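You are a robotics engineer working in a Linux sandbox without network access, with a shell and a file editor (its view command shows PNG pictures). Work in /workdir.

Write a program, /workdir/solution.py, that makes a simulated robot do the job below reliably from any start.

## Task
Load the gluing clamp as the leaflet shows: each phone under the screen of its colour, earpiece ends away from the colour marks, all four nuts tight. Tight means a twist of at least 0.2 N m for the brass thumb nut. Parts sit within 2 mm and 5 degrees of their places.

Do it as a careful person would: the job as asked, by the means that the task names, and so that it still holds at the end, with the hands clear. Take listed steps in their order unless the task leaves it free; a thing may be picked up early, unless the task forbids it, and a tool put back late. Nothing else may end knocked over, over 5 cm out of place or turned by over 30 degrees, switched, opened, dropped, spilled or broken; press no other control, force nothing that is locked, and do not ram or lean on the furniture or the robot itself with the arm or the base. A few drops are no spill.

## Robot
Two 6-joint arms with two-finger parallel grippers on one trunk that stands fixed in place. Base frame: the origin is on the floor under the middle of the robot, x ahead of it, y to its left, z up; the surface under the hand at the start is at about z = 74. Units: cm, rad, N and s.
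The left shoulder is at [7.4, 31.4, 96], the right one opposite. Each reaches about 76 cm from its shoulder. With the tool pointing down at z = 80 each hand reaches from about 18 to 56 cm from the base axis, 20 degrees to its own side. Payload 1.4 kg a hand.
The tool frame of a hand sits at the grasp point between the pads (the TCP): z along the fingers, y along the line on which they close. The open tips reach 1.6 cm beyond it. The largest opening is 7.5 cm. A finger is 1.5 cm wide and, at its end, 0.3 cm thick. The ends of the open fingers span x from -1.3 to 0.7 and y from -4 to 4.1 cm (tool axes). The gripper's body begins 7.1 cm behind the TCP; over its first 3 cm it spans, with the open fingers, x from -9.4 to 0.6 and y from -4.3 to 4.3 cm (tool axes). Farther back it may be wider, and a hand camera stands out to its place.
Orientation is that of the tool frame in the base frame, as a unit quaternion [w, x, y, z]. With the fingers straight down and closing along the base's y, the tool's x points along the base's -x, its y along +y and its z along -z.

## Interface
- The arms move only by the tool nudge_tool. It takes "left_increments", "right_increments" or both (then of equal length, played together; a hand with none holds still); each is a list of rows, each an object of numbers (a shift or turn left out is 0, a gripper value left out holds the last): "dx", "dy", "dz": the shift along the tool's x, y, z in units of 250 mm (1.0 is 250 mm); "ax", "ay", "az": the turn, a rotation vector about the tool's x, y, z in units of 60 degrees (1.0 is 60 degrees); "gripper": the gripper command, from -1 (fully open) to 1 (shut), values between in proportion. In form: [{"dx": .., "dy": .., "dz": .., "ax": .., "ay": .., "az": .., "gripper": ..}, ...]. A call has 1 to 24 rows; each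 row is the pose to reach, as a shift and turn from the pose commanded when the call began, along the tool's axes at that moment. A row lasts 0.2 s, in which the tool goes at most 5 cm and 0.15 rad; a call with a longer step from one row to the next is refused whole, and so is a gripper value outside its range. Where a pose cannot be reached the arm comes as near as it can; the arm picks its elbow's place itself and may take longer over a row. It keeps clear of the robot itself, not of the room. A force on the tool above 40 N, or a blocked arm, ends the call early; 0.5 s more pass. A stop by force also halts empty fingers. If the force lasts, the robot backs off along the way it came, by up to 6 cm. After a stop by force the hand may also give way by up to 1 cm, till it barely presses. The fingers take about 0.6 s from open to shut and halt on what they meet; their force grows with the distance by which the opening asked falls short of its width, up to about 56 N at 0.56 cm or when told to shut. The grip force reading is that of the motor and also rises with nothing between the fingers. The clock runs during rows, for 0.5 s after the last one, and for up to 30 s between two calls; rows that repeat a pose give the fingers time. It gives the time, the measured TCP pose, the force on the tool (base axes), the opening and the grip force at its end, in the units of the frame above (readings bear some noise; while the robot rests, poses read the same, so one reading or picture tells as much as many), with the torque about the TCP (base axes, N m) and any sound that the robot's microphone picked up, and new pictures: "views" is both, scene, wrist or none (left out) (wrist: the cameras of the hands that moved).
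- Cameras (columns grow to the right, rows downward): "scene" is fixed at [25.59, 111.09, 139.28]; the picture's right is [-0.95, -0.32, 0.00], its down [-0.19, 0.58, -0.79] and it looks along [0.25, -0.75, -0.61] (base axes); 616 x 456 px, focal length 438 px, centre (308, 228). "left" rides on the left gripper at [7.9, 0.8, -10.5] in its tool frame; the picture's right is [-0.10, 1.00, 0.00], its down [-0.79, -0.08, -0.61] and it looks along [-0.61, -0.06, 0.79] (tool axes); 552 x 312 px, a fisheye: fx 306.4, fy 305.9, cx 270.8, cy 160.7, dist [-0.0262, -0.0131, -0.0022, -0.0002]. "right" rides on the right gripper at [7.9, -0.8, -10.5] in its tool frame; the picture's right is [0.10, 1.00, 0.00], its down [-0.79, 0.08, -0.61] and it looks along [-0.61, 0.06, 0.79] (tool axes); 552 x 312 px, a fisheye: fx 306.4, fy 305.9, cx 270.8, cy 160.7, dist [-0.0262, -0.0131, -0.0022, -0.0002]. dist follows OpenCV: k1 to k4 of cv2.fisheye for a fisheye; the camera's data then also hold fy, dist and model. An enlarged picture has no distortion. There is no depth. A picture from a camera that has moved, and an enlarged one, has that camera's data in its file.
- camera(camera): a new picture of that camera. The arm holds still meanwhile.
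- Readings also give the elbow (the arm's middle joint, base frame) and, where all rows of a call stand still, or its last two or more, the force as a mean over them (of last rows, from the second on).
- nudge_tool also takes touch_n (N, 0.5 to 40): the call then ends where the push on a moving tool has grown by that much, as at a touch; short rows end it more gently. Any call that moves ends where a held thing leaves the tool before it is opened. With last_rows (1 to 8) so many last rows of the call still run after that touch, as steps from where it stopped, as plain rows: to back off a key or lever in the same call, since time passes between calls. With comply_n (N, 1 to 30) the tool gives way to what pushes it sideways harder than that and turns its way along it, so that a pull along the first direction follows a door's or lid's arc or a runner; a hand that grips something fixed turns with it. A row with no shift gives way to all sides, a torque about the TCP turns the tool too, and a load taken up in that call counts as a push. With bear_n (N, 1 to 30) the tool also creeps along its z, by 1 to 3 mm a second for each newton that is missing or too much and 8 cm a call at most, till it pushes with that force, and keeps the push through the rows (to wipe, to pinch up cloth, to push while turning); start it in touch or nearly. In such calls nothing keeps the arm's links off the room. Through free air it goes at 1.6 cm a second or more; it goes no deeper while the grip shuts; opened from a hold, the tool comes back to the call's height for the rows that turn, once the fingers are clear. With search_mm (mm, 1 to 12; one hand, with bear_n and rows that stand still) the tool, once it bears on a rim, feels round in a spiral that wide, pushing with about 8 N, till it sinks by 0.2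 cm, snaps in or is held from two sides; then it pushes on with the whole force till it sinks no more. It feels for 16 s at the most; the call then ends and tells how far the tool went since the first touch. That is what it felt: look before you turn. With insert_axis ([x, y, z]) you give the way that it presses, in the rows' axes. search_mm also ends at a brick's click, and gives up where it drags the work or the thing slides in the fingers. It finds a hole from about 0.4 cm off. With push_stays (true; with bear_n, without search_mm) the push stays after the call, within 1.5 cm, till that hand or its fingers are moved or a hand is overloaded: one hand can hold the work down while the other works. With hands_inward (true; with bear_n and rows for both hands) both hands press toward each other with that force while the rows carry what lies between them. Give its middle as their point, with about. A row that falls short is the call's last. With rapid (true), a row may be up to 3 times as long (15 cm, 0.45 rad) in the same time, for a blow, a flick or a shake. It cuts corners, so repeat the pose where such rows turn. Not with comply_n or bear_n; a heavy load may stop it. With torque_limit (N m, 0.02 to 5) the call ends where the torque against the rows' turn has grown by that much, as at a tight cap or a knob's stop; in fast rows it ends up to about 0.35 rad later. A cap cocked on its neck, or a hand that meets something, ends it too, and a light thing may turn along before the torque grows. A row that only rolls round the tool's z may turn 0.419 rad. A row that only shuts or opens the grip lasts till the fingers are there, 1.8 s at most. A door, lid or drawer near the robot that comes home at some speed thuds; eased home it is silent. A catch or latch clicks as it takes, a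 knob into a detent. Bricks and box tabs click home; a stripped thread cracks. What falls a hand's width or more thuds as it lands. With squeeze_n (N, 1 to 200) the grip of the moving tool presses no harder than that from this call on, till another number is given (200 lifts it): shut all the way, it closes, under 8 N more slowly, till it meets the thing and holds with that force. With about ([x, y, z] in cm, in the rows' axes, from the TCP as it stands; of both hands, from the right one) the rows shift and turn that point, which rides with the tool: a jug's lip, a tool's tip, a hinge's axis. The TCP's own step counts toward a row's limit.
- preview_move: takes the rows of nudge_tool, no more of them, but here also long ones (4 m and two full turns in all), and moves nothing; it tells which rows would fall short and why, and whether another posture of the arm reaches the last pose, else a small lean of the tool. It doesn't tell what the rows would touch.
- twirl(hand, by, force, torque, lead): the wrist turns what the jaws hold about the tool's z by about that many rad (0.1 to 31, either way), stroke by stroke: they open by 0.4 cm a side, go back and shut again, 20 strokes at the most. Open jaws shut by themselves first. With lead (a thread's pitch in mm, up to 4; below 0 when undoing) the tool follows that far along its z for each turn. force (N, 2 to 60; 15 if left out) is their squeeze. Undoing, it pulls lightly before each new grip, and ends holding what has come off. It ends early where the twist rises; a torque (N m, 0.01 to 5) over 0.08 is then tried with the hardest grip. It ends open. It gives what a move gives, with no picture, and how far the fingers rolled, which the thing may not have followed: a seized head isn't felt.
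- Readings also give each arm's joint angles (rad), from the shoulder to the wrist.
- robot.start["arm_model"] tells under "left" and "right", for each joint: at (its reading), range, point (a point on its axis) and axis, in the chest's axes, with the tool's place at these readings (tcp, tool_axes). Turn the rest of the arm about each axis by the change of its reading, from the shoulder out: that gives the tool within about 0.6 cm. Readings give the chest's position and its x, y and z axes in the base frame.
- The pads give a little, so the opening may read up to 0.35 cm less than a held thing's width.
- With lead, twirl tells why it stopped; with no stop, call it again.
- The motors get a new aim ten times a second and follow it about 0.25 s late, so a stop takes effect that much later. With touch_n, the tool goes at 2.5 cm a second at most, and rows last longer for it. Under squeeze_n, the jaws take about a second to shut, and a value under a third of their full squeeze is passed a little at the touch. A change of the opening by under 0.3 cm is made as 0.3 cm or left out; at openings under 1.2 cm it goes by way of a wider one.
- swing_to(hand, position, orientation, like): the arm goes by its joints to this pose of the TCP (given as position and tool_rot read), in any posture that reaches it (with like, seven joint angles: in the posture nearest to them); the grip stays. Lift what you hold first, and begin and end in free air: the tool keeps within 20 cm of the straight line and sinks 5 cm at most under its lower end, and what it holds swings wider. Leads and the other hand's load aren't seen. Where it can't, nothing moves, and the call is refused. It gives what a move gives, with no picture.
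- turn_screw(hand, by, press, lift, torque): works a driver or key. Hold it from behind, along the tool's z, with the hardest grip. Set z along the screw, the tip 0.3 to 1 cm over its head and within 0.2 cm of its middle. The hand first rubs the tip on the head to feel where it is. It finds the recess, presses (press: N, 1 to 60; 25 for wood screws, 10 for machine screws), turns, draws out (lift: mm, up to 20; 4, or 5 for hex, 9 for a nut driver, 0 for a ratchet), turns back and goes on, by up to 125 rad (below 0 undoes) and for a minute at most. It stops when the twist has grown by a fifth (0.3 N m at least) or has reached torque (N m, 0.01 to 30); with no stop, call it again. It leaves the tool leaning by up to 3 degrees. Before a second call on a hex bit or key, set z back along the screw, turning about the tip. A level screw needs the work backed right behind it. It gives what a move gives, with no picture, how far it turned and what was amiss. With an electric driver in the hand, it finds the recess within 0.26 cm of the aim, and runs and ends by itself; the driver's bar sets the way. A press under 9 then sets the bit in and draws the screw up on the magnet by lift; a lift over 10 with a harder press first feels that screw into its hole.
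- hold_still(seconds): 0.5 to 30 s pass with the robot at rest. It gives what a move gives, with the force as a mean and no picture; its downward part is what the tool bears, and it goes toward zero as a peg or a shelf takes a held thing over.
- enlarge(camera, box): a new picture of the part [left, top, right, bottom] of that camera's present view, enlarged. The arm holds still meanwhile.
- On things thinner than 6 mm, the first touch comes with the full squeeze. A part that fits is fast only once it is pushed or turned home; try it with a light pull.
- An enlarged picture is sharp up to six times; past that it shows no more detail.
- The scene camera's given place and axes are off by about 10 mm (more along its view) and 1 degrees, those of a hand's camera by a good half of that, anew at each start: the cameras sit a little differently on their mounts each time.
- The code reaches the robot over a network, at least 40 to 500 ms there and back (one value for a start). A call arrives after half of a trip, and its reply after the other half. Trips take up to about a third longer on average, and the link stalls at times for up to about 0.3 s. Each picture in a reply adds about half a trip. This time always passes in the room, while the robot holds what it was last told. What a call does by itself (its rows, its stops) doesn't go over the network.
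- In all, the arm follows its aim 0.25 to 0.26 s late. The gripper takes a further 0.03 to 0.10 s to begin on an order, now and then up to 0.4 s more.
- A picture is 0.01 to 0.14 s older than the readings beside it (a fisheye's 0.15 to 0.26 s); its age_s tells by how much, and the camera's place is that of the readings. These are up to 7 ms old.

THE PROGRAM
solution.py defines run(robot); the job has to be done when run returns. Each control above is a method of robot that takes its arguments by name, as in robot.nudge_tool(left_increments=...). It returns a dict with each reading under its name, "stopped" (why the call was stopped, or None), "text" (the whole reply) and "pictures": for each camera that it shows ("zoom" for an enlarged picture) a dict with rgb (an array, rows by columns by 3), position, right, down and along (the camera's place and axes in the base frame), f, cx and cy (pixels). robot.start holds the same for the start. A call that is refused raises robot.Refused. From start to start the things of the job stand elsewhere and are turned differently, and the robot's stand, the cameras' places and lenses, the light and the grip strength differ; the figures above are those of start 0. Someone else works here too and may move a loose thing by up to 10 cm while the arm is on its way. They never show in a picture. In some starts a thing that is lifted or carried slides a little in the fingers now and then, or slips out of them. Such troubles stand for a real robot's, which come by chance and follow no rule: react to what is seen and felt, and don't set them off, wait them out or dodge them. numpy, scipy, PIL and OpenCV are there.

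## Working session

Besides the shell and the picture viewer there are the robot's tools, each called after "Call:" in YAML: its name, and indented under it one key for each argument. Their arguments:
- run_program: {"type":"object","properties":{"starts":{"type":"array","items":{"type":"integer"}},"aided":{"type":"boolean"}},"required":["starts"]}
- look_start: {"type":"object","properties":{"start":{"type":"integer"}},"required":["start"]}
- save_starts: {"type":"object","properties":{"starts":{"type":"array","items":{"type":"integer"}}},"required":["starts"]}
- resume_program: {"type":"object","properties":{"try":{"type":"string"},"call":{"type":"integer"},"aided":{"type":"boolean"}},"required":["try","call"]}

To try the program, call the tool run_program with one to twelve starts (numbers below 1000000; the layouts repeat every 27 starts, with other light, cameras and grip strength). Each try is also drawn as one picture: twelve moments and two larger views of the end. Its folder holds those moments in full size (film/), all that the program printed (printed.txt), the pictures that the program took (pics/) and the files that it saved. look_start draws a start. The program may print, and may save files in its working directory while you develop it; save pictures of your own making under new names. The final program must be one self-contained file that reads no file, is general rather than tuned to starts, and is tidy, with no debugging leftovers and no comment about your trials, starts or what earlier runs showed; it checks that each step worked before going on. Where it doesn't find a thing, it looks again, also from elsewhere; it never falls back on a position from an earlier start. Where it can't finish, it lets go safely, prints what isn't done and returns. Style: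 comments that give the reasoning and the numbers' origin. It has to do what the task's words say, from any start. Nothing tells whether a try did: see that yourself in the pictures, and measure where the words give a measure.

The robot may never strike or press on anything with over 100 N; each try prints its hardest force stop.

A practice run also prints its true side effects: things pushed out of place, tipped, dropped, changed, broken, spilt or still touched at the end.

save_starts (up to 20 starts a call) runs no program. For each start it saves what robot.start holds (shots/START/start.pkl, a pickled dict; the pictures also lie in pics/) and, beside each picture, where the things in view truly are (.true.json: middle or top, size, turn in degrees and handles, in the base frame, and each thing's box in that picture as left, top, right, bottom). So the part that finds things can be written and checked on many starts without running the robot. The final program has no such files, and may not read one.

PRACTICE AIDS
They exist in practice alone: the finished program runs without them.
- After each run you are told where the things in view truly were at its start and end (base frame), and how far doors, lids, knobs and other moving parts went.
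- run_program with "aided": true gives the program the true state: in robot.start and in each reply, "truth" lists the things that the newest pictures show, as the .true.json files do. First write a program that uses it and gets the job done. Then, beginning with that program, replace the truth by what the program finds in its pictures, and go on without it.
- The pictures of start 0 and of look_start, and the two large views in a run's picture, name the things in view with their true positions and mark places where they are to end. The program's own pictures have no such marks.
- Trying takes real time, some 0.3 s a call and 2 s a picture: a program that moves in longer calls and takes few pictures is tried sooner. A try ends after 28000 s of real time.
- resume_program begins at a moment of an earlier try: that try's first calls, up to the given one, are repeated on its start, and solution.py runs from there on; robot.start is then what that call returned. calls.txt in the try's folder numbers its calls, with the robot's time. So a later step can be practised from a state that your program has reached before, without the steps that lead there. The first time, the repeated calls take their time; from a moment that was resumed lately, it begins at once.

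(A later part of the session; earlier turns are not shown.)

```bash
cd /workdir && cat src/60_bench.py
```

```text
# ---------------------------------------------------------------- the bench

# Spreads of a guess, as `fit` takes them.
LOOSE = (2.0, 2.0, 0.08, 0.1)  # at an unknown height
LYING = (1.0, 0.3, 0.03, 0.1)  # on the mat, or where it was last seen
LEVEL = (0.5, 0.01, 0.002, 0.05)  # flat on a known support
VIEW_BEND = 0.45  # with less of a bend at the elbow, the readings of the hand's pitch are off by degrees


class Thing:
    def __init__(self, shape, T):
        self.shape, self.T = shape, T
        self.seat = None  # its pose in the bed's frame, once it is in place
        self.held = None  # its pose in the tool frame, while a hand has it
        self.followed = False  # whether it has had a look of its own
        self.doubts = 0  # how often it has been checked and found out of place
        self.turned = 0.0  # how far it has been screwed on, in rad

    def covers(self, points, margin=0.0):
        return (np.abs(apply(inv(self.T), points)[..., :2]) < self.shape.half + margin).all(-1)

    def overlaps(self, other):
        return self.covers(other.T[:3, 3], 0.5) or other.covers(self.T[:3, 3], 0.5)


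class LoadedBed:
    """The bed and the parts in place on it, to be fitted as one shape."""

    half, patches = BED.half, BED.patches

    def __init__(self, things):
        self.parts = [(t.shape, t.seat) for t in things if t.seat is not None]
        self.outlined = [(BED, np.eye(4))]
        # The bed's own edges are the most exact, but the platens and the bars leave too few of them in view.
        if sum(shape is PLATEN for shape, _ in self.parts) == COUNT[PLATEN]:
            self.outlined += [(shape, seat) for shape, seat in self.parts if shape in (PLATEN, BAR)]

    def edge_points(self, eye, step, blur):
        found = []
        for shape, T in self.outlined:
            points, along, out, tint = shape.edge_points(apply(inv(T), eye), step, blur)
            points, keep = apply(T, points), np.ones(len(points), bool)
            for other, seat in self.parts:
                if seat is not T:
                    back = inv(seat)
                    keep[keep] = ~other.solids[0].hides(apply(back, eye), apply(back, points[keep]), 0.06, 0.99)
            found.append((points[keep], along[keep] @ T[:3, :3].T, out[keep] @ T[:3, :3].T, tint[keep]))
        return map(np.concatenate, zip(*found))


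class Obstacles:
    """What a hand could run into: things, and points on them and on whatever else stands about."""

    def __init__(self, things, others, level):
        self.things, self.level = things, level
        self.points = np.vstack([apply(t.T, t.shape.skin) for t in things] + others)

    def room(self, T, opening):
        """The least distance of the hand from them, but for those that the fingertips may stand on."""
        near, tips = self.points[norm(self.points[:, :2] - T[:2, 3]) < 20], apply(T, fingertips(opening))
        points, above = apply(inv(T), near), near[:, 2] > apply(T, TIP)[2] + 0.3
        fingers = min(body.clearance(points[above]).min(initial=9) for body in finger_bodies(opening))
        # A fingertip is thin enough to pass between the points of a face.
        if fingers < 0.75 and any((t.covers(tips, -0.15) & (apply(inv(t.T), tips)[:, 2] < -0.45)).any()
                                  for t in self.things):
            return -1
        lowest = min(apply(T, body.vertices)[:, 2].min() for body in (CAMERA_BODY, finger_bodies(opening)[-1]))
        return min(fingers, CAMERA_BODY.clearance(points).min(initial=9), lowest - self.level - 0.4)


def like(shape, T, other):
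    """Of the poses in which a shape looks the same as at T, the one with the nearest heading to the other."""
    angle = heading(inv(T) @ other)
    return T @ turn(z=angle - wrap(angle, shape.period) if shape.period else angle)


def from_afar(shape):
    """A shape with the symmetry that this one seems to have: a screen's ends are much alike."""
    return PLATEN if shape.kind == 'screen' else shape


class Bench:
    """Knows where the things are, in one world frame to which both arms are calibrated."""

    # Views over each arm's half of the table, as `Arm.polar` takes them, and others for a second look.
    SWEEP = [(-40, 24, 94, 25, -8), (-40, 39, 93, 20, 0), (0, 38, 92, -15, 0),
             (0, 22, 94, 0, -8), (40, 27, 94, -25, -8), (35, 40, 92, -25, 0)]
    SECOND_SWEEP = [(-55, 34, 95, 0, 0), (-45, 44, 90, 10, 10), (-25, 45, 90, 0, 10), (-20, 30, 92, -40, -5),
                    (-15, 26, 90, 70, 0), (20, 30, 92, 45, -5), (20, 45, 90, 0, 10), (50, 42, 92, 10, 0)]

    def __init__(self, robot):
        self.robot = robot
        self.left, self.right = self.arms = Arm(robot, 'left'), Arm(robot, 'right')
        self.level = 74.0  # the table's height as the task gives it; the calibration refines it
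        self.bed, self.things = None, []
        self.anchor = None  # the bed's pose as the last good view of it had it, made level
        self.stands = []  # those that the screens have been taken off
        self.random = np.random.default_rng(0)

    def park(self, arm):
        rest = arm.polar(-40, 26, self.level + 21)
        if norm(arm.T[:3, 3] - rest[:3, 3]) > 5:
            arm.go(*self.route(arm, rest))

    def travel(self, arm, goal, **options):
        """Takes an empty hand to the goal over everything; the other arm makes way first."""
        self.park(self.arms[arm is self.left])
        arm.go(*self.route(arm, goal), **options)

    def route(self, arm, goal):
        """A nut on a stud's tip reaches 8.3 cm over the table, and the fingertips 1.8 below the TCP."""
        ends, z = (arm.T, goal), self.level + 11.5
        if norm((goal - arm.T)[:2, 3]) < 2 and norm(gap(*ends)[3:]) < 0.15:
            return [goal]
        return [arm.within_reach(shift(z=z - T[2, 3]) @ T) for T in ends if T[2, 3] < z - 1] + [goal]

    def tour(self, arm, goals):
        pictures = []
        for goal in goals:
            try:
                self.travel(arm, arm.within_reach(goal, VIEW_BEND), opening=7.5)
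                pictures.append(arm.look())
            except Trouble as trouble:
                print('A view is left out:', trouble)
        return pictures

    def circle_round(self, arm, point):
        """Views that turn each joint differently, so that their errors can be told apart."""
        return self.tour(arm, [arm.view(point, distance, arm.bearing(point) + yaw * DEG, tilt * DEG)
                               for distance, yaw, tilt in ((23, -55, 0), (27, -20, 25), (21, 0, 0), (23, 55, 0))])

    def detect(self, picture, shapes, fallen=False, trust=LYING):
        """The things of these shapes that the picture shows; of two in one place the likelier counts."""
        x, y, _ = picture.ground((270, 110), self.level)
        found, trust = [], LOOSE if fallen else trust
        for shape in shapes:
            for height in self.level + shape.top + np.array((-0.5, 1.3, 3.2) if fallen else (0,)):
                for T in picture.candidates(shape, shift(x, y, height), 28, COUNT.get(shape, 1) + 2):
                    seen = picture.sight(shape, T, 0.6, trust)
                    if seen.colour > (0.35 if fallen and shape is NUT else 0.6):
                        seen = self.other_ways(picture, shape, seen, trust, leaning=fallen)
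                    if seen.merit > 0.76 and seen.share > 0.55 and seen.cover > 0.55 and seen.count > 20:
                        found.append((Thing(shape, seen.T), seen))
        kept = []
        for thing, seen in sorted(found, key=lambda f: -f[1].merit):
            if thing.shape is BED or not any(other.shape is not BED and thing.overlaps(other) for other, _ in kept):
                kept.append((thing, seen))
        return kept

    @staticmethod
    def other_ways(picture, shape, seen, trust, others=(), leaning=False):
        """The templates tell neither a screen's ends apart, nor how a thing leans."""
        if shape.kind == 'screen' and picture.right_way_round(shape, seen.T, others) < -0.15:
            seen = picture.sight(shape, seen.T @ turn(z=np.pi), 0.4, trust, others)
        tries = [seen]
        if shape is NUT and seen.share < 0.93:
            middle = seen.T[:3, 3] - (0, 0, 0.3)
            tries += [picture.sight(NUT, pose(middle, rot((*axis, 0))), 0.5, (1.0, 0.3, 0.3, 0.05), others)
                      for axis in np.vstack([circle(0.75, 8), [(0, 0)]])]
            wheels = [picture.sight(NUT, flat(*middle, yaw) @ ON_RIM, 0.6, (1.0, 1.0, 0.08, 0.2), others)
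                      for yaw in np.arange(16) * np.pi / 8 if leaning]
            # Of so many guesses, one fits three quarters of its edges to any patch of the yellow floor.
            tries += [wheel for wheel in wheels if wheel.share > 0.8]
        elif leaning and seen.share < 0.8:
            tries += [picture.sight(shape, seen.T @ turn(*axis), 0.6, (1.0, 1.0, 0.2, 0.1), others)
                      for axis in circle(0.25, 4)]
        return max(tries, key=lambda s: s.share - 0.05 * slope(s.T))

    def calibrate(self, sightings):
        """Finds the arms' errors under which all views agree on where each landmark lies flat."""
        shapes = list(dict.fromkeys(shape for _, shape, _ in sightings))
        first = {shape: seen.T for _, shape, seen in sorted(sightings, key=lambda s: s[2].merit)}
        # What the error model leaves over is about 0.1 cm and 0.003 rad.
        floor = np.diag([0.1] * 3 + [0.003] * 3) ** 2
        terms = [(self.arms.index(p.arm), p.q, shapes.index(shape),
                  inv(p.arm.true(p.q)) @ like(from_afar(shape), seen.T, first[shape]),
                  np.linalg.inv(np.linalg.cholesky(4 * seen.spread + floor))) for p, shape, seen in sightings]
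        spreads = np.tile([0.04] * 6 + [0.012] * 3 + [0.008] * 3 + [0.25] * 3, 2)

        def misses(x):
            errors, places = x[:30].reshape(2, 15), x[31:].reshape(-1, 3)
            marks = [flat(u, v, x[30] + shape.top, yaw) for shape, (u, v, yaw) in zip(shapes, places)]
            out = np.array([W @ gap(marks[k], self.arms[i].true(q, errors[i]) @ T) for i, q, k, T, W in terms])
            # A landmark that was mistaken or moved must not pull the rest.
            out /= (1 + (out ** 2).sum(1, keepdims=True) / 12) ** 0.4
            return np.r_[out.ravel(), x[:30] / spreads, (x[30] - 74.0) / 0.3]
        start = np.r_[self.left.errors, self.right.errors, self.level,
                      np.ravel([(*first[shape][:2, 3], heading(first[shape])) for shape in shapes])]
        x = least_squares(misses, start, x_scale='jac', max_nfev=30, ftol=1e-4).x
        self.left.errors, self.right.errors, self.level = x[:15], x[15:30], x[30]
        note('calibrated', x[30], '\n', x[:12] / DEG, x[12:15], '\n', x[15:27] / DEG, x[27:30], '\n', norm(misses(x)[:-31].reshape(-1, 6)))  # dev
        return {shape: flat(u, v, x[30] + shape.top, yaw) for shape, (u, v, yaw) in zip(shapes, x[31:].reshape(-1, 3))}

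    def landmarks(self, pictures):
        """Sightings of the things that there is only one of."""
        shapes = [BED, *PHONE.values(), *SCREEN.values()]
        return [(picture, thing.shape, seen) for picture in pictures
                for thing, seen in self.detect(picture.arm.locate(picture), shapes, trust=LOOSE)
                if seen.share > 0.7 and seen.merit > 0.82]

    def survey(self):
        pictures, sightings = [], []
        for arm in (self.right, self.left):
            taken = self.tour(arm, [arm.polar(*view) for view in self.SWEEP])
            arm.settle_in(taken)
            found = self.landmarks(taken)
            if len(found) < 3 or not any(shape is BED for _, shape, _ in sightings + found) and arm is self.left:
                more = self.tour(arm, [arm.polar(*view) for view in self.SECOND_SWEEP])
                taken, found = taken + more, found + self.landmarks(more)
            # The left arm loads the bed, so it is calibrated there; the right one at the screens.
            near = [seen.T[:3, 3] for _, shape, seen in found if shape.kind == ('bed', 'screen')[arm is self.right]]
            more = self.circle_round(arm, np.median(near, axis=0)) if near else []
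            pictures, sightings = pictures + taken + more, sightings + found + self.landmarks(more)
        if not any(shape is BED for _, shape, _ in sightings):
            raise Trouble('the clamp bed was not found')
        self.anchor = self.calibrate(sightings)[BED]
        self.bed = Thing(BED, self.anchor)
        clues = self.clues(pictures, COUNT)
        self.take_stock(clues)
        for arm in (self.left, self.right):
            if self.missing(COUNT):
                clues += self.clues(self.tour(arm, [arm.polar(*view) for view in self.SECOND_SWEEP]), COUNT)
                self.take_stock(clues)

    def missing(self, shapes):
        """The shapes of which too few are known, and those that they could be taken for."""
        kinds = {shape.kind for shape in shapes if sum(t.shape is shape for t in self.things) < COUNT[shape]}
        return [shape for shape in COUNT if shape.kind in kinds]

    def mistaken(self, picture, thing, seen):
        """Whether a known part of much the same size explains the picture in this place as well."""
        return any(picture.sight(t.shape, t.T, 0.4, LYING).merit > seen.merit - 0.03 for t in self.things
                   if t.shape.kind != thing.shape.kind and {t.shape, thing.shape}.isdisjoint((BAR, NUT))
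                   and t.overlaps(thing))

    def clues(self, pictures, shapes, fallen=False):
        """Sightings of loose things. One that has fallen may lie beside the mat, on another or on the bed."""
        found = []
        for picture in pictures:
            for thing, seen in self.detect(picture.arm.locate(picture), shapes, fallen):
                u, v, _ = apply(inv(self.bed.T), thing.T[:3, 3])
                # Behind the bed stands the leaflet, with drawings of all the parts.
                if (u < 12 or abs(v) > 24) and -0.8 < thing.T[2, 3] - self.level - thing.shape.thick < 7.5:
                    found += [(thing, seen)] * (not self.mistaken(picture, thing, seen))
        return found

    def enter(self, clues):
        """Enters what two sightings agree on, in place of what they contradict; returns what was seen once."""
        groups = {}
        for thing, seen in sorted(clues, key=lambda c: np.trace(c[1].spread[:3, :3]) / (c[1].merit - 0.7) ** 2):
            same = [t for t in groups if t.shape is thing.shape and norm((t.T - thing.T)[:3, 3]) < 1.3
                    and (t.shape is NUT or abs(wrap(heading(t.T) - heading(thing.T), np.pi)) < 0.3)]
            groups.setdefault((same + [thing])[0], []).append((seen.merit - 0.7) * seen.cover)
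        ranked = sorted(groups, key=lambda t: -sum(groups[t]))
        stock = [thing for thing in self.things if thing.seat is not None]

        def fits(thing):
            # A thing may lie on another, but not in it, nor on one of its own kind.
            return sum(t.shape is thing.shape for t in stock) < COUNT[thing.shape] and not any(
                thing.overlaps(t) and (t.shape.kind == thing.shape.kind or abs((t.T - thing.T)[2, 3]) < 0.25)
                for t in stock)
        for thing in [t for t in ranked if len(groups[t]) > 1] + self.things:
            if fits(thing):
                stock.append(thing)
        self.things = stock
        note('stock', *['\n  %s %s %.0f t%.0f n%d v%.2f' % (t.shape.name, t.T[:3, 3], heading(t.T) / DEG, slope(t.T) / DEG, len(groups[t]), sum(groups[t])) + ' -' * (t not in stock) for t in ranked])  # dev
        return [thing for thing in ranked if fits(thing) and not thing.followed]

    def take_stock(self, clues, fallen=False):
        """Enters the clues; a missing thing that was seen only once gets a look of its own."""
        for _ in range(5):
            leads = self.enter(clues)
            if not leads:
                break
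            leads[0].followed = True
            pictures = self.tour(*self.view_of(leads[0].T[:3, 3], 22, self.random.choice((-25, 25))))
            clues += self.clues(pictures, self.missing([leads[0].shape]), fallen)

    def nearer(self, point):
        return min(self.arms, key=lambda arm: norm((point - arm.chain.base)[:2]))

    def view_of(self, point, distance, yaw):
        """The nearer arm, and a view of the point from that many degrees off its bearing."""
        arm = self.nearer(point)
        # Tilting the hand brings the camera nearer to a far point, and tilting it back to a near one.
        tilts = np.arange(0, 0.6, 0.1) * np.sign(norm((point - arm.chain.base)[:2]) - 36)
        views = [arm.view(point, distance, arm.bearing(point) + yaw * DEG, tilt) for tilt in tilts]
        views = [lifted(T, max(0, self.level + 10.5 - T[2, 3])) for T in views]
        return arm, [next((T for T in views if arm.reaches(T, VIEW_BEND)), views[-1])]

    def search(self, shapes, near=None):
        """Looks for missing things: round the place where one was last, else over the whole table."""
        if near is None:
            # Each time from other places, since glare may whiten a thing from one side.
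            tours = [(arm, [arm.polar(*view + self.random.uniform(-1, 1, 5) * (8, 2, 2, 20, 5))])
                     for sweep in (self.SECOND_SWEEP, self.SWEEP) for arm in self.arms for view in sweep]
        else:
            tours = [self.view_of(near, *view) for view in ((27, 0), (29, 50), (29, -50), (21, 20))]
        clues = []
        for tour in tours:
            if self.missing(shapes):
                clues += self.clues(self.tour(*tour), self.missing(shapes), True)
                self.take_stock(clues, True)

    def lose(self, thing):
        """Looks for a thing on whatever lies under its last place, and failing that, round about."""
        points = self.obstacles(thing).points
        under = points[thing.covers(points) & (points[:, 2] < thing.T[2, 3]), 2]
        thing.T = flat(*thing.T[:2, 3], under.max(initial=self.level + 0.4) + thing.shape.thick, heading(thing.T))
        thing.seat, near, agreed = None, thing.T[:3, 3], 0
        for yaw, radius in ((-20, 6), (20, 1.0)):
            for picture in self.tour(*self.view_of(thing.T[:3, 3], 21, yaw)):
                before, seen = thing.T, self.spot(picture, thing, radius, LOOSE)
                agreed += bool(seen and norm((thing.T - before)[:3, 3]) < radius
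                               and not self.mistaken(picture, thing, seen))
        if agreed < 2:
            self.things = [t for t in self.things if t is not thing]
            self.search([thing.shape], near)

    def look_at(self, thing):
        """Refreshes a thing's place; it may have been moved by up to 10 cm."""
        if not any(self.spot(picture, thing, 13) for picture in self.tour(*self.view_of(thing.T[:3, 3], 21, 0))):
            self.lose(thing)
            raise Trouble(f'the {thing.shape.name} was not where it had been seen')

    def over(self, thing):
        """The bodies that may hide some of a thing."""
        return [(t.shape.solids[0], t.T) for t in self.things if (t.T - thing.T)[2, 3] > 0.1]

    def spot(self, picture, thing, radius, trust=LYING):
        """Looks for a thing within the radius of its last place; takes and returns the nearest good match."""
        shape, others, found = thing.shape, self.over(thing), []
        rivals = [t for t in self.things if t is not thing and t.shape.kind == shape.kind]
        yaws = heading(thing.T) + np.arange(-3, 4) * 0.6 / norm(shape.half) if radius < 5 and shape.period else None
        guesses = picture.candidates(shape, shift(*thing.T[:3, 3]), radius, 3, others, yaws)
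        tries = [(thing.T, 0.15), (thing.T, 0.5)] + [(like(from_afar(shape), T, thing.T), 0.5) for T in guesses]
        if shape is NUT and (picture.T - thing.T)[2, 3] < 4.5:
            # Seen edge on, a nut's knurl catches any fit that starts over 0.1 cm off.
            starts = [shift(*picture.T[:3, :2] @ d) @ thing.T for d in grid(-0.8, 0.8, -0.55, 0.55, 0.18)]
            tries.append((max((picture.sight(NUT, T, 0.2, trust) for T in starts), key=lambda s: s.share).T, 0.15))
        for T, reach in tries:
            if any(t.covers(T[:3, 3]) and (t.T - T)[2, 3] > -0.25 for t in rivals):
                continue
            seen = picture.sight(shape, T, reach, trust, others)
            seen = self.other_ways(picture, shape, seen, trust, others, trust is LOOSE)
            note('  spot?', shape.name, seen.share, seen.colour, seen.cover, seen.count, gap(thing.T, seen.T))  # dev
            good = seen.merit > 0.66 or seen.share > 0.8 and seen.colour > 0.1
            if norm((seen.T - thing.T)[:3, 3]) < 0.7:
                # Glare or a flat view takes a face's colour, so in the expected place the edges count for more.
                good |= seen.share + seen.colour / 2 > 0.9 or seen.share > (0.7 if shape is NUT else 0.8)
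            if good and seen.share > 0.55 and seen.cover > 0.35 and seen.count > 30:
                found.append(seen)
        seen = max(found, key=lambda s: s.share + s.colour / 2 - 0.01 * norm((s.T - thing.T)[:2, 3]), default=None)
        if seen:
            seen = picture.polish(shape, seen, trust, others)
            shown(picture, shape, seen)  # dev
            note('  spot', shape.name, seen.share, seen.colour, seen.cover, seen.count, gap(thing.T, like(shape, seen.T, thing.T)))  # dev
            thing.T = like(shape, seen.T, thing.T)
        return seen

    def spot_bed(self, picture):
        """Refreshes the bed's pose, and with it those of the things in place on it."""
        shape, others = LoadedBed(self.things), [(t.shape.solids[0], t.T) for t in self.things if t.seat is None]
        trust = (0.5, 0.3, 0.015, 0.03)
        seen = picture.polish(shape, picture.sight(shape, self.bed.T, 0.5, trust, others), trust, others)
        if seen.share < 0.7:
            # A run of poor views may have led the pose astray, so the search starts afresh.
            tries = [self.anchor] + [self.anchor @ shift(u, v) for u, v in circle(0.6, 4)]
            tries += picture.candidates(BED, self.anchor, 12, 2, others, np.arange(-12, 13) * 0.03)
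            # The hand's pitch is the least sure of the readings.
            tries += [picture.T @ turn(x=by) @ inv(picture.T) @ self.anchor for by in (-0.09, -0.045, 0.045, 0.09)]
            seen = max([seen] + [picture.sight(shape, T, 0.5, (1.0, 0.5, 0.02, 0.05), others) for T in tries],
                       key=lambda s: s.share - 0.5 * slope(s.T) - 0.02 * norm((s.T - self.anchor)[:3, 3]))
        note('  bed', seen.share, seen.count, gap(self.bed.T, seen.T), np.sqrt(np.diag(seen.spread))[:3], gap(self.anchor, seen.T))  # dev
        shown(picture, BED, seen)  # dev
        if seen.share < 0.5 or seen.count < (35 if seen.share > 0.75 else 50):
            return False
        self.move_bed(seen.T)
        if seen.share > 0.7 and seen.count > 300:
            self.anchor = flat(*seen.T[:2, 3], self.anchor[2, 3], heading(seen.T))
        return True

    def move_bed(self, T):
        self.bed.T = T
        for thing in self.things:
            if thing.seat is not None:
                thing.T = T @ thing.seat

    def obstacles(self, but=None):
        # The robot itself, with the room that preview_move asks for: the trunk's front edge and the arms' columns.
        robot = [np.c_[np.full(84, 14.5), np.arange(-42, 42), np.full(84, 83.0)]]
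        robot += [arm.chain.base + prism(circle(7), z, z + 2) for arm in self.arms for z in range(84, 104, 4)]
        return Obstacles([t for t in self.things + self.stands + [self.bed] if t is not but], robot, self.level)
```

```bash
cd /workdir && cat tools/n.sh; grep -n "TROUBLE\|PLAN\|RELAY\|RAKE\|far bar\|LAGS\|PULL" runs/030_start14/notes.txt | cut -c1-220 | tail -50
```

```text
#!/bin/bash
# n.sh RUN [from to] : notes without the bulk
f=/workdir/runs/$1/notes.txt
if [ -z "$2" ]; then grep -E "PLAN|RELAY|RAKE|TROUBLE|END|Error|STROKE" $f | cut -c1-${W:-130}
else awk -v a=$2 -v b=$3 '/^\[[0-9]+ [0-9]+\]/{n=substr($1,2)+0} n>=a&&n<=b' $f | grep -vE "${X:-spot\?|pulse|CKPT| go (left|right)}" | cut -c1-${W:-150}; fi
296:[175 390] PLAN white screen [41.41 -5.71 75.17] to [0.00 8.40 0.92] hold [-1.40  0.00  1.50] 8.00 roll 0.27
357:[207 438] PLAN blue screen [ 41.39 -14.76  75.18] to [ 0.00 -8.40  0.92] hold [-0.18  0.00  1.28] 34.00 roll 0.16
436:[253 504] RELAY right gold screen [ 41.47 -23.60  75.14] to [41.26 -5.84 75.28] 0.16 hold [-1.15  0.00  1.50] 0.00
473:[274 540] PLAN gold screen [41.22 -6.03 75.37] to [0.00 0.00 0.92] hold [-1.90  0.00  1.50] 8.00 roll 0.36
615:[366 677] PLAN pad [57.43 36.32 74.72] to [0.00 8.40 1.72] hold [-1.90  0.00  1.00] 8.00 roll 0.22
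685:[407 739] PLAN pad [60.90 45.10 74.86] to [0.00 0.00 1.72] hold [ 2.37 -0.00  0.92] 23.00 roll 0.13
759:[444 801] RAKE left pad [55.67 58.17 75.20] 106.34 by [-3.99 -5.53 -0.06  0.27 -0.59 33.84] from [ 2.60 -3.90 -0.60] 9 34.00
788:[456 834] PLAN pad [48.93 53.50 74.97] to [ 0.00 -8.40  1.72] hold [ 0.87 -0.00  0.92] 23.00 roll 0.23
871:[501 901] RELAY right platen [57.71 -5.52 74.66] to [41.26 -5.84 75.78] 0.16 hold [-2.37  0.00  0.92] 23.00
907:[522 939] PLAN platen [41.44 -5.86 75.92] to [0.00 8.40 2.52] hold [-1.40  0.00  1.00] 8.00 roll 0.28
964:[552 991] RELAY right platen [ 57.04 -17.19  74.66] to [41.26 -5.84 75.78] 0.16 hold [-0.65  0.00  1.00] 0.00
1010:[583 1050] PLAN platen [41.55 -5.78 75.95] to [0.00 0.00 2.52] hold [-1.15  0.00  0.97] 16.00 roll 0.10
1067:[615 1105] RELAY right platen [ 56.08 -32.07  74.56] to [41.26 -5.84 75.78] 0.16 hold [-1.40  0.00  1.00] 8.00
1104:[635 1145] PLAN platen [41.31 -6.11 75.94] to [ 0.00 -8.40  2.52] hold [-1.37  0.00  0.92] 23.00 roll 0.16
1222:[709 1256] PLAN bar [43.71 15.29 75.00] to [-3.60  0.00  3.52] hold [-2.65  0.00  0.87] 16.00 roll 0.29
1303:[751 1324] far bar 6.10 6.77
1305:[751 1324] PLAN bar [39.08 15.29 75.06] to [3.60 0.00 3.52] hold [-1.43  0.00  0.82] 23.00 roll 6.77
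1346:[772 1361] TROUBLE the left arm does not reach [60.40 13.90 82.40]
1368:[785 1386] far bar 10.33 7.20
1370:[785 1386] PLAN bar [39.34 15.51 75.31] to [3.60 0.00 3.52] hold [-0.26  0.00  0.75] 29.00 roll 7.20
1379:[787 1393] far bar 10.33 7.20
1381:[787 1393] PLAN bar [31.81  9.93 76.18] to [3.60 0.00 3.52] hold [-0.26  0.00  0.75] 29.00 roll 7.20
1404:[797 1413] TROUBLE the bar was not where it had been seen
1413:[801 1419] far bar 10.33 7.20
1415:[801 1419] PLAN bar [45.12 20.18 75.03] to [3.60 0.00 3.52] hold [-0.26  0.00  0.75] 29.00 roll 7.20
1447:[813 1440] TROUBLE the fingers did not get down beside the bar
1456:[817 1449] far bar 10.33 7.20
1458:[817 1449] PLAN bar [45.29 19.66 74.85] to [3.60 0.00 3.52] hold [-3.26  0.00  0.75] 29.00 roll 8.19
1487:[825 1465] TROUBLE the fingers did not get down beside the bar
1496:[829 1474] far bar 10.33 7.20
1498:[829 1474] PLAN bar [45.32 20.00 74.92] to [3.60 0.00 3.52] hold [1.26 0.00 0.75] 29.00 roll 7.20
1527:[840 1494] TROUBLE the fingers did not get down beside the bar
1536:[845 1505] far bar 10.33 7.20
1538:[845 1505] PLAN bar [44.94 19.38 74.97] to [3.60 0.00 3.52] hold [0.26 0.00 0.75] 29.00 roll 7.20
1566:[855 1524] TROUBLE the fingers did not get down beside the bar
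1575:[860 1535] far bar 10.33 7.20
1577:[860 1535] PLAN bar [44.92 19.34 75.01] to [3.60 0.00 3.52] hold [-1.26  0.00  0.75] 29.00 roll 7.20
1609:[872 1558] TROUBLE the fingers did not get down beside the bar
1618:[877 1569] far bar 10.33 7.20
1620:[877 1569] PLAN bar [45.34 20.03 74.92] to [3.60 0.00 3.52] hold [3.26 0.00 0.75] 29.00 roll 8.19
1648:[887 1588] TROUBLE the fingers did not get down beside the bar
1657:[892 1599] far bar 10.33 7.20
1659:[892 1599] RELAY left bar [44.97 19.66 74.92] to [43.38 24.00 75.31] -90.01 hold [-3.65  0.00  0.87] 16.00
1688:[900 1615] TROUBLE the fingers did not get down beside the bar
1697:[904 1624] far bar 10.33 7.20
1699:[904 1624] RELAY left bar [45.36 20.05 75.00] to [43.38 24.00 75.31] 89.99 hold [2.65 0.00 0.87] 16.00
1728:[915 1646] TROUBLE the fingers did not get down beside the bar
1737:[920 1657] far bar 10.33 7.20
1739:[920 1657] RELAY left bar [45.01 19.70 75.03] to [43.38 24.00 75.31] 89.99 hold [-1.65  0.00  0.87] 16.00
1772:[932 1680] TROUBLE the fingers did not get down beside the bar
```

```bash
cd /workdir && W=200 X="spot\?|pulse|CKPT" tools/n.sh 030_start14 751 818
```

```text
[751 1324] go left [ 0.36  1.00  0.85  1.18  1.30 -1.21] miss [ 0.03  0.10 -1.16  0.85  0.01 -0.05] [ 0.13 -0.07  0.43]
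[751 1324] far bar 6.10 6.77
[751 1324] direct cost 6.10
[751 1324] PLAN bar [39.08 15.29 75.06] to [3.60 0.00 3.52] hold [-1.43  0.00  0.82] 23.00 roll 6.77
[752 1328] go left [ 0.37  0.48  1.97  0.52  1.20 -1.18] miss [ 0.04 -0.22 -0.47  0.25  0.31 -0.11] [ 0.30 -0.04  0.30]
[753 1328]   spot bar 0.99 1.00 0.57 155 [ 0.02 -0.19  0.18 -0.01 -0.00 -0.01]
[754 1332] hop [-0.14 -0.41  0.67 -0.65  0.16 -0.31] [0.02 0.15 0.03] [-0.04 -0.53 -0.22  0.27  0.04 -0.16] [0.45 1.49 0.66 0.79 0.70 0.86]
[755 1332]   spot bar 1.00 0.99 0.56 239 [ 0.09  0.18 -0.05 -0.00 -0.01  0.00]
[756 1335] lower 2.11 5.06 [-1.13  0.41 -2.21  0.02  0.06 -0.00] [-1.7, 0.4, 1.5]
[757 1335]   spot bar 1.00 0.99 0.59 284 [-0.04  0.09  0.06  0.00  0.01  0.00]
[757 1335] before grip 157.00 [-0.17 -0.14 -0.13  0.00 -0.00 -0.01]
[759 1337] gripped 2.13 54.00 [-0.11 -0.22 -0.06  0.00 -0.01 -0.01]
[760 1339] go left [ 0.41  0.52  1.97  0.45  1.19 -1.15] miss [ 0.10  0.33 -0.01  0.48 -0.01  0.02] [-0.30  0.06 -0.22]
[761 1339]   held 0.97 0.99 185 [ 0.02 -0.10  0.08 -0.00 -0.01 -0.01] [0.01 0.23 0.02]
[761 1339] carry at 83.74 83.74
[762 1343] go left [ 0.27  1.13  0.62  1.14  1.20 -1.29] miss [-0.15  0.16  1.48 -0.14  0.06 -0.23] [-0.49  0.30 -0.89]
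[763 1343]   held 0.97 0.89 186 [ 0.00 -0.09  0.02  0.00 -0.00 -0.00] [0.01 0.23 0.03]
[763 1343]   bed 0.72 378 [ 0.23  0.05  0.02  0.00  0.01 -0.00] [0.01 0.01 0.01] [ 0.23  0.05 -0.09 -0.01  0.01 -0.00]
[763 1343] miss [-1.30  0.13  1.45  0.54  0.66  0.05]
[764 1348] hop [ 0.07 -0.81  3.63 -0.84  0.11 -0.11] [-0.88  0.20 -1.03] [-0.08 -0.25 -0.82  0.59 -0.01 -0.11] [0.46 1.60 0.66 0.67 0.71 0.84]
[765 1351] hop [0.06 0.17 1.73 0.22 0.23 0.04] [-0.79  0.22 -1.07] [-0.11 -0.34 -1.22  0.48 -0.13 -0.13] [0.47 1.58 0.66 0.69 0.74 0.85]
[766 1355] hop [ 0.01  1.32 -0.30  0.23 -0.10  0.21] [-0.31  0.04 -1.11] [-0.11 -0.74 -1.07  0.36 -0.08 -0.23] [0.47 1.48 0.70 0.72 0.72 0.87]
[772 1361]   held 0.85 0.49 163 [-0.00 -0.05 -0.03 -0.00 -0.00  0.00] [0.01 0.24 0.03]
[772 1361]   bed 0.86 385 [ 0.57 -0.21  0.24 -0.00  0.00 -0.00] [0.01 0.02 0.02] [ 0.57 -0.21  0.15 -0.01  0.01 -0.00]
[772 1361] miss [ 0.12 -0.03  3.19 -0.26 -2.66  0.13]
[772 1361] TROUBLE the left arm does not reach [60.40 13.90 82.40]
[773 1364] go left [ 0.26  1.07  0.61  1.17  1.20 -1.30] miss [ 0.07  0.68 -2.51  2.13  0.04  0.02] [-0.09 -0.03  0.50]
[773 1364] carry at 87.34 87.34
[774 1368] go left [ 0.40  0.53  1.96  0.46  1.19 -1.15] miss [ 0.03 -0.32 -0.42  0.32 -0.11  0.18] [ 0.20 -0.15  0.34]
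[775 1368]   held 0.98 0.98 174 [-0.00 -0.01 -0.01  0.00  0.00 -0.00] [0.01 0.24 0.02]
[776 1372] hop [-0.11 -0.09 -0.68  0.59  0.11 -0.26] [ 0.31 -0.01  0.28] [-0.06 -0.78 -0.43 -0.21 -0.13 -0.10] [0.46 1.55 0.86 0.87 0.74 0.84]
[777 1373] lower 1.42 4.02 [-0.66  0.23 -1.29  0.01  0.03 -0.00] [-1.2, 0.3, 2.7]
[780 1375]   spot bar 0.99 0.98 0.58 283 [ 0.02  0.16  0.01 -0.00  0.00  0.00]
[780 1375] set down [ 0.19  0.14  0.06  0.02  0.11 -0.14]
[781 1378] go left [ 0.40  0.49  1.94  0.52  1.19 -1.16] miss [ 0.05 -0.16 -0.53 -0.41 -0.05  0.01] [ 0.52 -0.27  0.33]
[783 1381] go left [ 0.40  0.39  1.84  0.71  1.19 -1.16] miss [-0.06 -0.83  0.35 -0.58  0.01 -0.01] [ 0.19 -0.03  0.39]
[784 1386] go left [ 0.29  0.94  0.89  1.08  1.56 -0.01] miss [ 0.03 -0.19 -0.27 -0.13  0.06  0.06] [ 0.20 -0.07  0.28]
[785 1386]   bed 0.84 708 [-0.88  0.42 -0.24  0.01 -0.00  0.01] [0.01 0.01 0.01] [-0.88  0.42 -0.09 -0.00  0.01  0.01]
[785 1386] INSPECT platen 0.70 0.82 0.63 52 [-0.04 -0.02 -0.00  0.00  0.00  0.27]
[785 1386] INSPECT platen 0.79 0.63 0.62 68 [-0.04 -0.05 -0.00  0.01  0.00 -0.46]
[785 1386] INSPECT platen 0.69 0.57 0.80 72 [-0.05 -0.01  0.00  0.00 -0.01 -0.12]
[785 1386] far bar 10.33 7.20
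[785 1386] direct cost 10.33
[785 1386] PLAN bar [39.34 15.51 75.31] to [3.60 0.00 3.52] hold [-0.26  0.00  0.75] 29.00 roll 7.20
[786 1393] go left [ 0.27  0.46  2.01  0.49  1.07 -1.27] miss [-0.07 -0.22  0.19 -0.28 -0.11  0.17] [ 0.04 -0.00  0.08]
[787 1393]   spot bar 0.86 0.82 0.41 110 [-7.52 -5.57  0.87  0.02  0.02 -0.01]
[787 1393] far bar 10.33 7.20
[787 1393] direct cost 11.26
[787 1393] PLAN bar [31.81  9.93 76.18] to [3.60 0.00 3.52] hold [-0.26  0.00  0.75] 29.00 roll 7.20
[788 1398] go left [ 0.52  0.29  2.23  0.35  1.13 -1.01] miss [ 0.43 -0.43 -0.05  0.01  0.08  0.51] [-0.04 -0.24  0.24]
[790 1402] go left [ 0.69  0.45  1.81  0.85  1.57 -0.33] miss [-0.14 -0.14 -0.21  0.08 -0.09 -0.10] [ 0.13 -0.03  0.14]
[792 1406] go left [0.62 0.45 1.81 0.85 1.56 0.30] miss [-0.21  0.35 -0.50 -0.11 -0.09 -0.18] [ 0.29 -0.08 -0.03]
[794 1408] go left [ 0.65  0.28  1.81  1.02  1.57 -0.02] miss [ 0.18  0.49 -0.60  0.14  0.11  0.37] [ 0.11 -0.20 -0.02]
[795 1408] stock 
  bar [45.33 19.89 75.12] 88 t2 n1 v0.22 - 
  bar [52.35 15.01 79.09] 90 t1 n1 v0.06 -
[796 1413] go left [0.22 0.72 1.39 1.00 1.56 0.39] miss [ 0.10 -0.03 -0.78  0.51 -0.43 -0.08] [ 0.17 -0.23  0.34]
[797 1413] stock 
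  bar [45.12 20.18 75.03] 88 t1 n2 v0.50 
  bar [53.20 13.79 77.78] 91 t17 n1 v0.11 - 
  bar [52.35 15.01 79.09] 90 t1 n1 v0.06 -
[797 1413] TROUBLE the bar was not where it had been seen
[799 1417] go left [0.22 0.70 1.35 1.05 1.56 0.40] miss [ 0.24 -0.22  0.31 -0.21  0.07 -0.05] [-0.08 -0.13  0.01]
[800 1419] go left [ 0.29  0.94  0.89  1.08  1.56 -0.01] miss [ 0.03  0.21 -0.02  0.02  0.06 -0.10] [-0.04  0.01 -0.16]
[801 1419]   bed 0.81 694 [-0.98  0.09 -0.25  0.01 -0.00 -0.01] [0.01 0.01 0.01] [-0.10 -0.33 -0.10 -0.00  0.01 -0.01]
[801 1419] INSPECT platen 0.64 0.84 0.66 44 [-0.05 -0.02  0.00  0.00  0.00  0.15]
[801 1419] INSPECT platen 0.80 0.60 0.58 66 [-0.06 -0.05 -0.00  0.01  0.00 -0.31]
[801 1419] INSPECT platen 0.66 0.58 0.80 69 [-0.07 -0.00  0.00 -0.00 -0.01 -0.13]
[801 1419] far bar 10.33 7.20
[801 1419] direct cost 10.33
[801 1419] PLAN bar [45.12 20.18 75.03] to [3.60 0.00 3.52] hold [-0.26  0.00  0.75] 29.00 roll 7.20
[802 1427] go left [ 0.12  0.65  1.70  0.73  1.06 -1.48] miss [-0.02 -0.10 -0.22 -0.01 -0.19 -0.12] [ 0.18 -0.07  0.17]
[803 1427]   spot bar 0.98 0.98 0.59 163 [ 0.29 -0.31  0.05  0.01 -0.01 -0.01]
[804 1431] hop [-0.04  0.34 -0.46  0.28  0.09 -0.08] [ 0.10  0.04 -0.07] [-0.07 -0.60  0.06 -0.01 -0.17 -0.06] [0.46 1.54 0.86 0.95 0.75 0.87]
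[805 1431]   spot bar 1.00 0.99 0.58 228 [-0.03 -0.05 -0.10 -0.01  0.00  0.00]
[810 1438] lower 2.14 4.97 [-0.43  0.06 -0.92  0.00  0.02 -0.00] [-4.6, 1.5, 8.0]
[811 1438]   spot bar 0.85 0.99 0.59 213 [-0.08 -0.17 -0.03  0.01  0.00 -0.00]
[813 1440]   spot bar 0.88 0.99 0.59 222 [-0.02  0.01 -0.11 -0.00 -0.01  0.00]
[813 1440] before grip 151.00 [ 0.73 -0.02  1.26  0.01 -0.01 -0.00]
[813 1440] TROUBLE the fingers did not get down beside the bar
[815 1444] go left [ 0.17  0.56  1.59  0.90  1.06 -1.43] miss [-0.06 -0.24  0.50 -0.13 -0.05 -0.04] [-0.17  0.06 -0.05]
[816 1449] go left [ 0.29  0.94  0.89  1.08  1.56 -0.01] miss [ 0.11  0.04 -0.68  0.60 -0.13  0.21] [-0.01 -0.15  0.27]
[817 1449]   bed 0.81 700 [-0.99  0.05 -0.24  0.01 -0.00 -0.00] [0.01 0.01 0.01] [-0.02 -0.04 -0.09 -0.00  0.01  0.00]
[817 1449] INSPECT platen 0.66 0.86 0.65 47 [-0.05 -0.01 -0.00  0.00  0.00  0.14]
[817 1449] INSPECT platen 0.80 0.67 0.61 68 [-0.05 -0.05 -0.00  0.01  0.00 -0.28]
[817 1449] INSPECT platen 0.63 0.65 0.80 66 [-0.05 -0.01 -0.00  0.00  0.00 -0.07]
[817 1449] far bar 10.33 7.20
[817 1449] direct cost 10.74
[817 1449] PLAN bar [45.29 19.66 74.85] to [3.60 0.00 3.52] hold [-3.26  0.00  0.75] 29.00 roll 8.19
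[818 1457] go left [ 0.20  0.65  1.71  0.66  1.06 -1.39] miss [-0.05  0.23 -0.13 -0.19 -0.16  0.12] [ 0.09 -0.03 -0.09]
```

```bash
cd /workdir && cat tools/lp.py; ls runs/030_start14 | head -30; ls runs/030_start14/film
```

```text
"usage: lp.py run cols scale idx...  : montage of logged pictures -> tmp/a.png (idx 'all' or a:b)"
import sys,pickle,numpy as np,cv2,glob
run,cols,sc=sys.argv[1],int(sys.argv[2]),float(sys.argv[3])
L=pickle.load(open(f'/workdir/runs/{run}/log.pkl','rb')); ims=[]; idx=[]
for a in sys.argv[4:]:
    idx+=list(range(len(L))) if a=='all' else list(range(int(a.split(':')[0]),min(len(L),int(a.split(':')[1])+1))) if ':' in a else [int(a)]
for i in idx:
    for k,p in L[i][3].items():
        im=p['rgb'] if 'rgb' in p else cv2.imdecode(p['png'],1)
        im=cv2.resize(np.asarray(im),None,fx=sc,fy=sc,interpolation=cv2.INTER_AREA if sc<1 else cv2.INTER_CUBIC).copy()
        cv2.putText(im,f'{i} {k}',(4,14),0,.5,(255,255,0),1); ims.append(im)
rows=[]
for r in range(0,len(ims),cols):
    R=ims[r:r+cols]; h=max(i.shape[0] for i in R)
    rows.append(np.hstack([np.pad(i,((0,h-i.shape[0]),(0,0),(0,0))) for i in R]))
w=max(r.shape[1] for r in rows)
cv2.imwrite('/workdir/tmp/a.png',np.vstack([np.pad(r,((0,0),(0,w-r.shape[1]),(0,0))) for r in rows])[...,::-1])
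calls.txt
ck_114.pkl
ck_139.pkl
ck_173.pkl
ck_175.pkl
ck_207.pkl
ck_253.pkl
ck_274.pkl
ck_364.pkl
ck_366.pkl
ck_407.pkl
ck_440.pkl
ck_444.pkl
ck_456.pkl
ck_499.pkl
ck_501.pkl
ck_522.pkl
ck_552.pkl
ck_583.pkl
ck_615.pkl
ck_635.pkl
ck_66.pkl
ck_707.pkl
ck_709.pkl
ck_751.pkl
ck_783.pkl
ck_785.pkl
ck_787.pkl
ck_799.pkl
ck_801.pkl
00_0s.png
01_57s.png
02_130s.png
03_199s.png
04_298s.png
05_422s.png
06_580s.png
07_797s.png
08_1090s.png
09_1276s.png
10_1490s.png
11_1692s.png
```

```bash
cd /workdir && python3 tools/lp.py 030_start14 3 0.9 780 785 787 789 791 795 803 805 811
```

```text
(no output)
```

View /workdir/tmp/a.png

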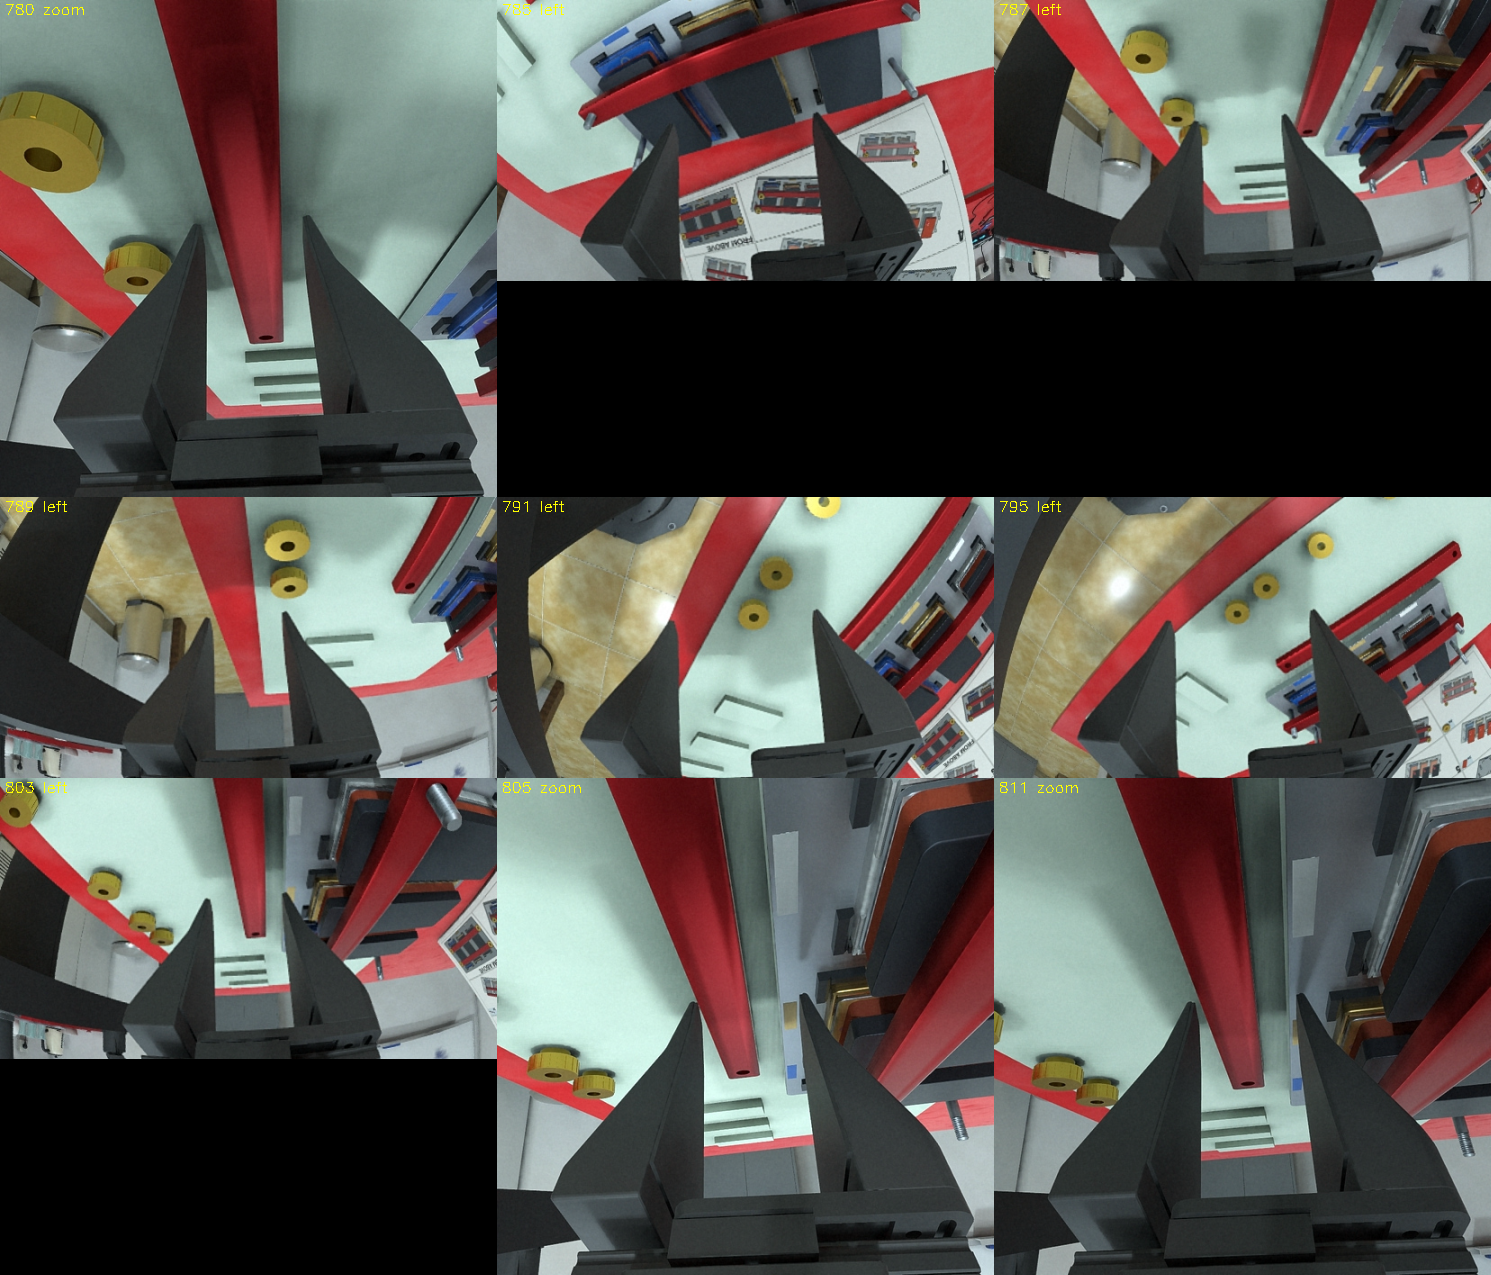

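```bash
cd /workdir && for r in runs/028_* runs/029_* runs/030_*; do echo "$(basename $r): $(grep -E 'far bar' $r/notes.txt | awk '{print $5"/"$6}' | tr '\n' ' ' | cut -c1-60) | pulls $(grep -c PULL $r/notes.txt) | $(grep -E 'TROUBLE.*(bar|reach)' $r/notes.txt | cut -d' ' -f4-9 | sort | uniq -c | tr '\n' ';' | cut -c1-150)"; done
```

```text
028_start0: 0.00/0.76  | pulls 0 | 
028_start10: 0.00/0.37  | pulls 0 | 
028_start11: 0.04/0.79  | pulls 0 | 
028_start12: None/None  | pulls 2 | 
028_start13: 3.67/5.02  | pulls 0 | 
028_start2: 4.87/5.58 7.31/6.50  | pulls 0 | 
028_start3: 0.03/0.60 0.01/8.83 0.01/8.83 0.01/8.83 0.01/8.83 0.01/8.83  | pulls 0 | 
028_start4: 5.73/6.25  | pulls 0 | 
028_start6: 8.99/7.76  | pulls 0 | 
028_start7: 0.50/1.61  | pulls 0 | 
028_start8: 6.84/7.59 6.84/7.59  | pulls 0 | 
028_start9: 0.68/1.57  | pulls 0 | 
029_start28: 0.00/0.91  | pulls 0 | 
029_start29: 4.78/5.79  | pulls 0 | 
029_start30: 0.09/0.69  | pulls 0 | 
029_start31: 4.44/4.79 6.23/6.60  | pulls 0 | 
029_start32:  | pulls 0 | 
029_start33: 8.82/8.08  | pulls 0 | 
029_start35: 6.12/6.81  | pulls 0 | 
029_start38: 0.00/0.95 0.00/0.95  | pulls 0 |       1 the bar does not lie between;
029_start39: None/None  | pulls 3 |      11 no hold is found for the;
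029_start40: 3.14/5.59  | pulls 0 | 
029_start66:  | pulls 0 | 
029_start93: None/None  | pulls 2 | 
030_start14: 6.10/6.77 10.33/7.20 10.33/7.20 10.33/7.20 10.33/7.20 10.33/ | pulls 0 |       1 the bar was not where it;      9 the fingers did not get down;      1 the left arm does not reach;
030_start15: 0.54/2.13  | pulls 0 | 
030_start16: 0.00/0.77  | pulls 0 | 
030_start17: 0.04/0.84  | pulls 0 | 
030_start18: 4.09/6.25 7.57/7.28  | pulls 0 |       1 the left arm does not reach;
030_start19: 0.00/0.62  | pulls 0 | 
030_start20: 0.00/0.48  | pulls 0 | 
030_start21: 0.00/0.79  | pulls 0 | 
030_start22: 10.30/9.68  | pulls 2 | 
030_start23: 11.36/8.74  | pulls 2 | 
030_start24: 0.47/1.56  | pulls 0 | 
030_start25: 7.98/7.23  | pulls 0 | 
```

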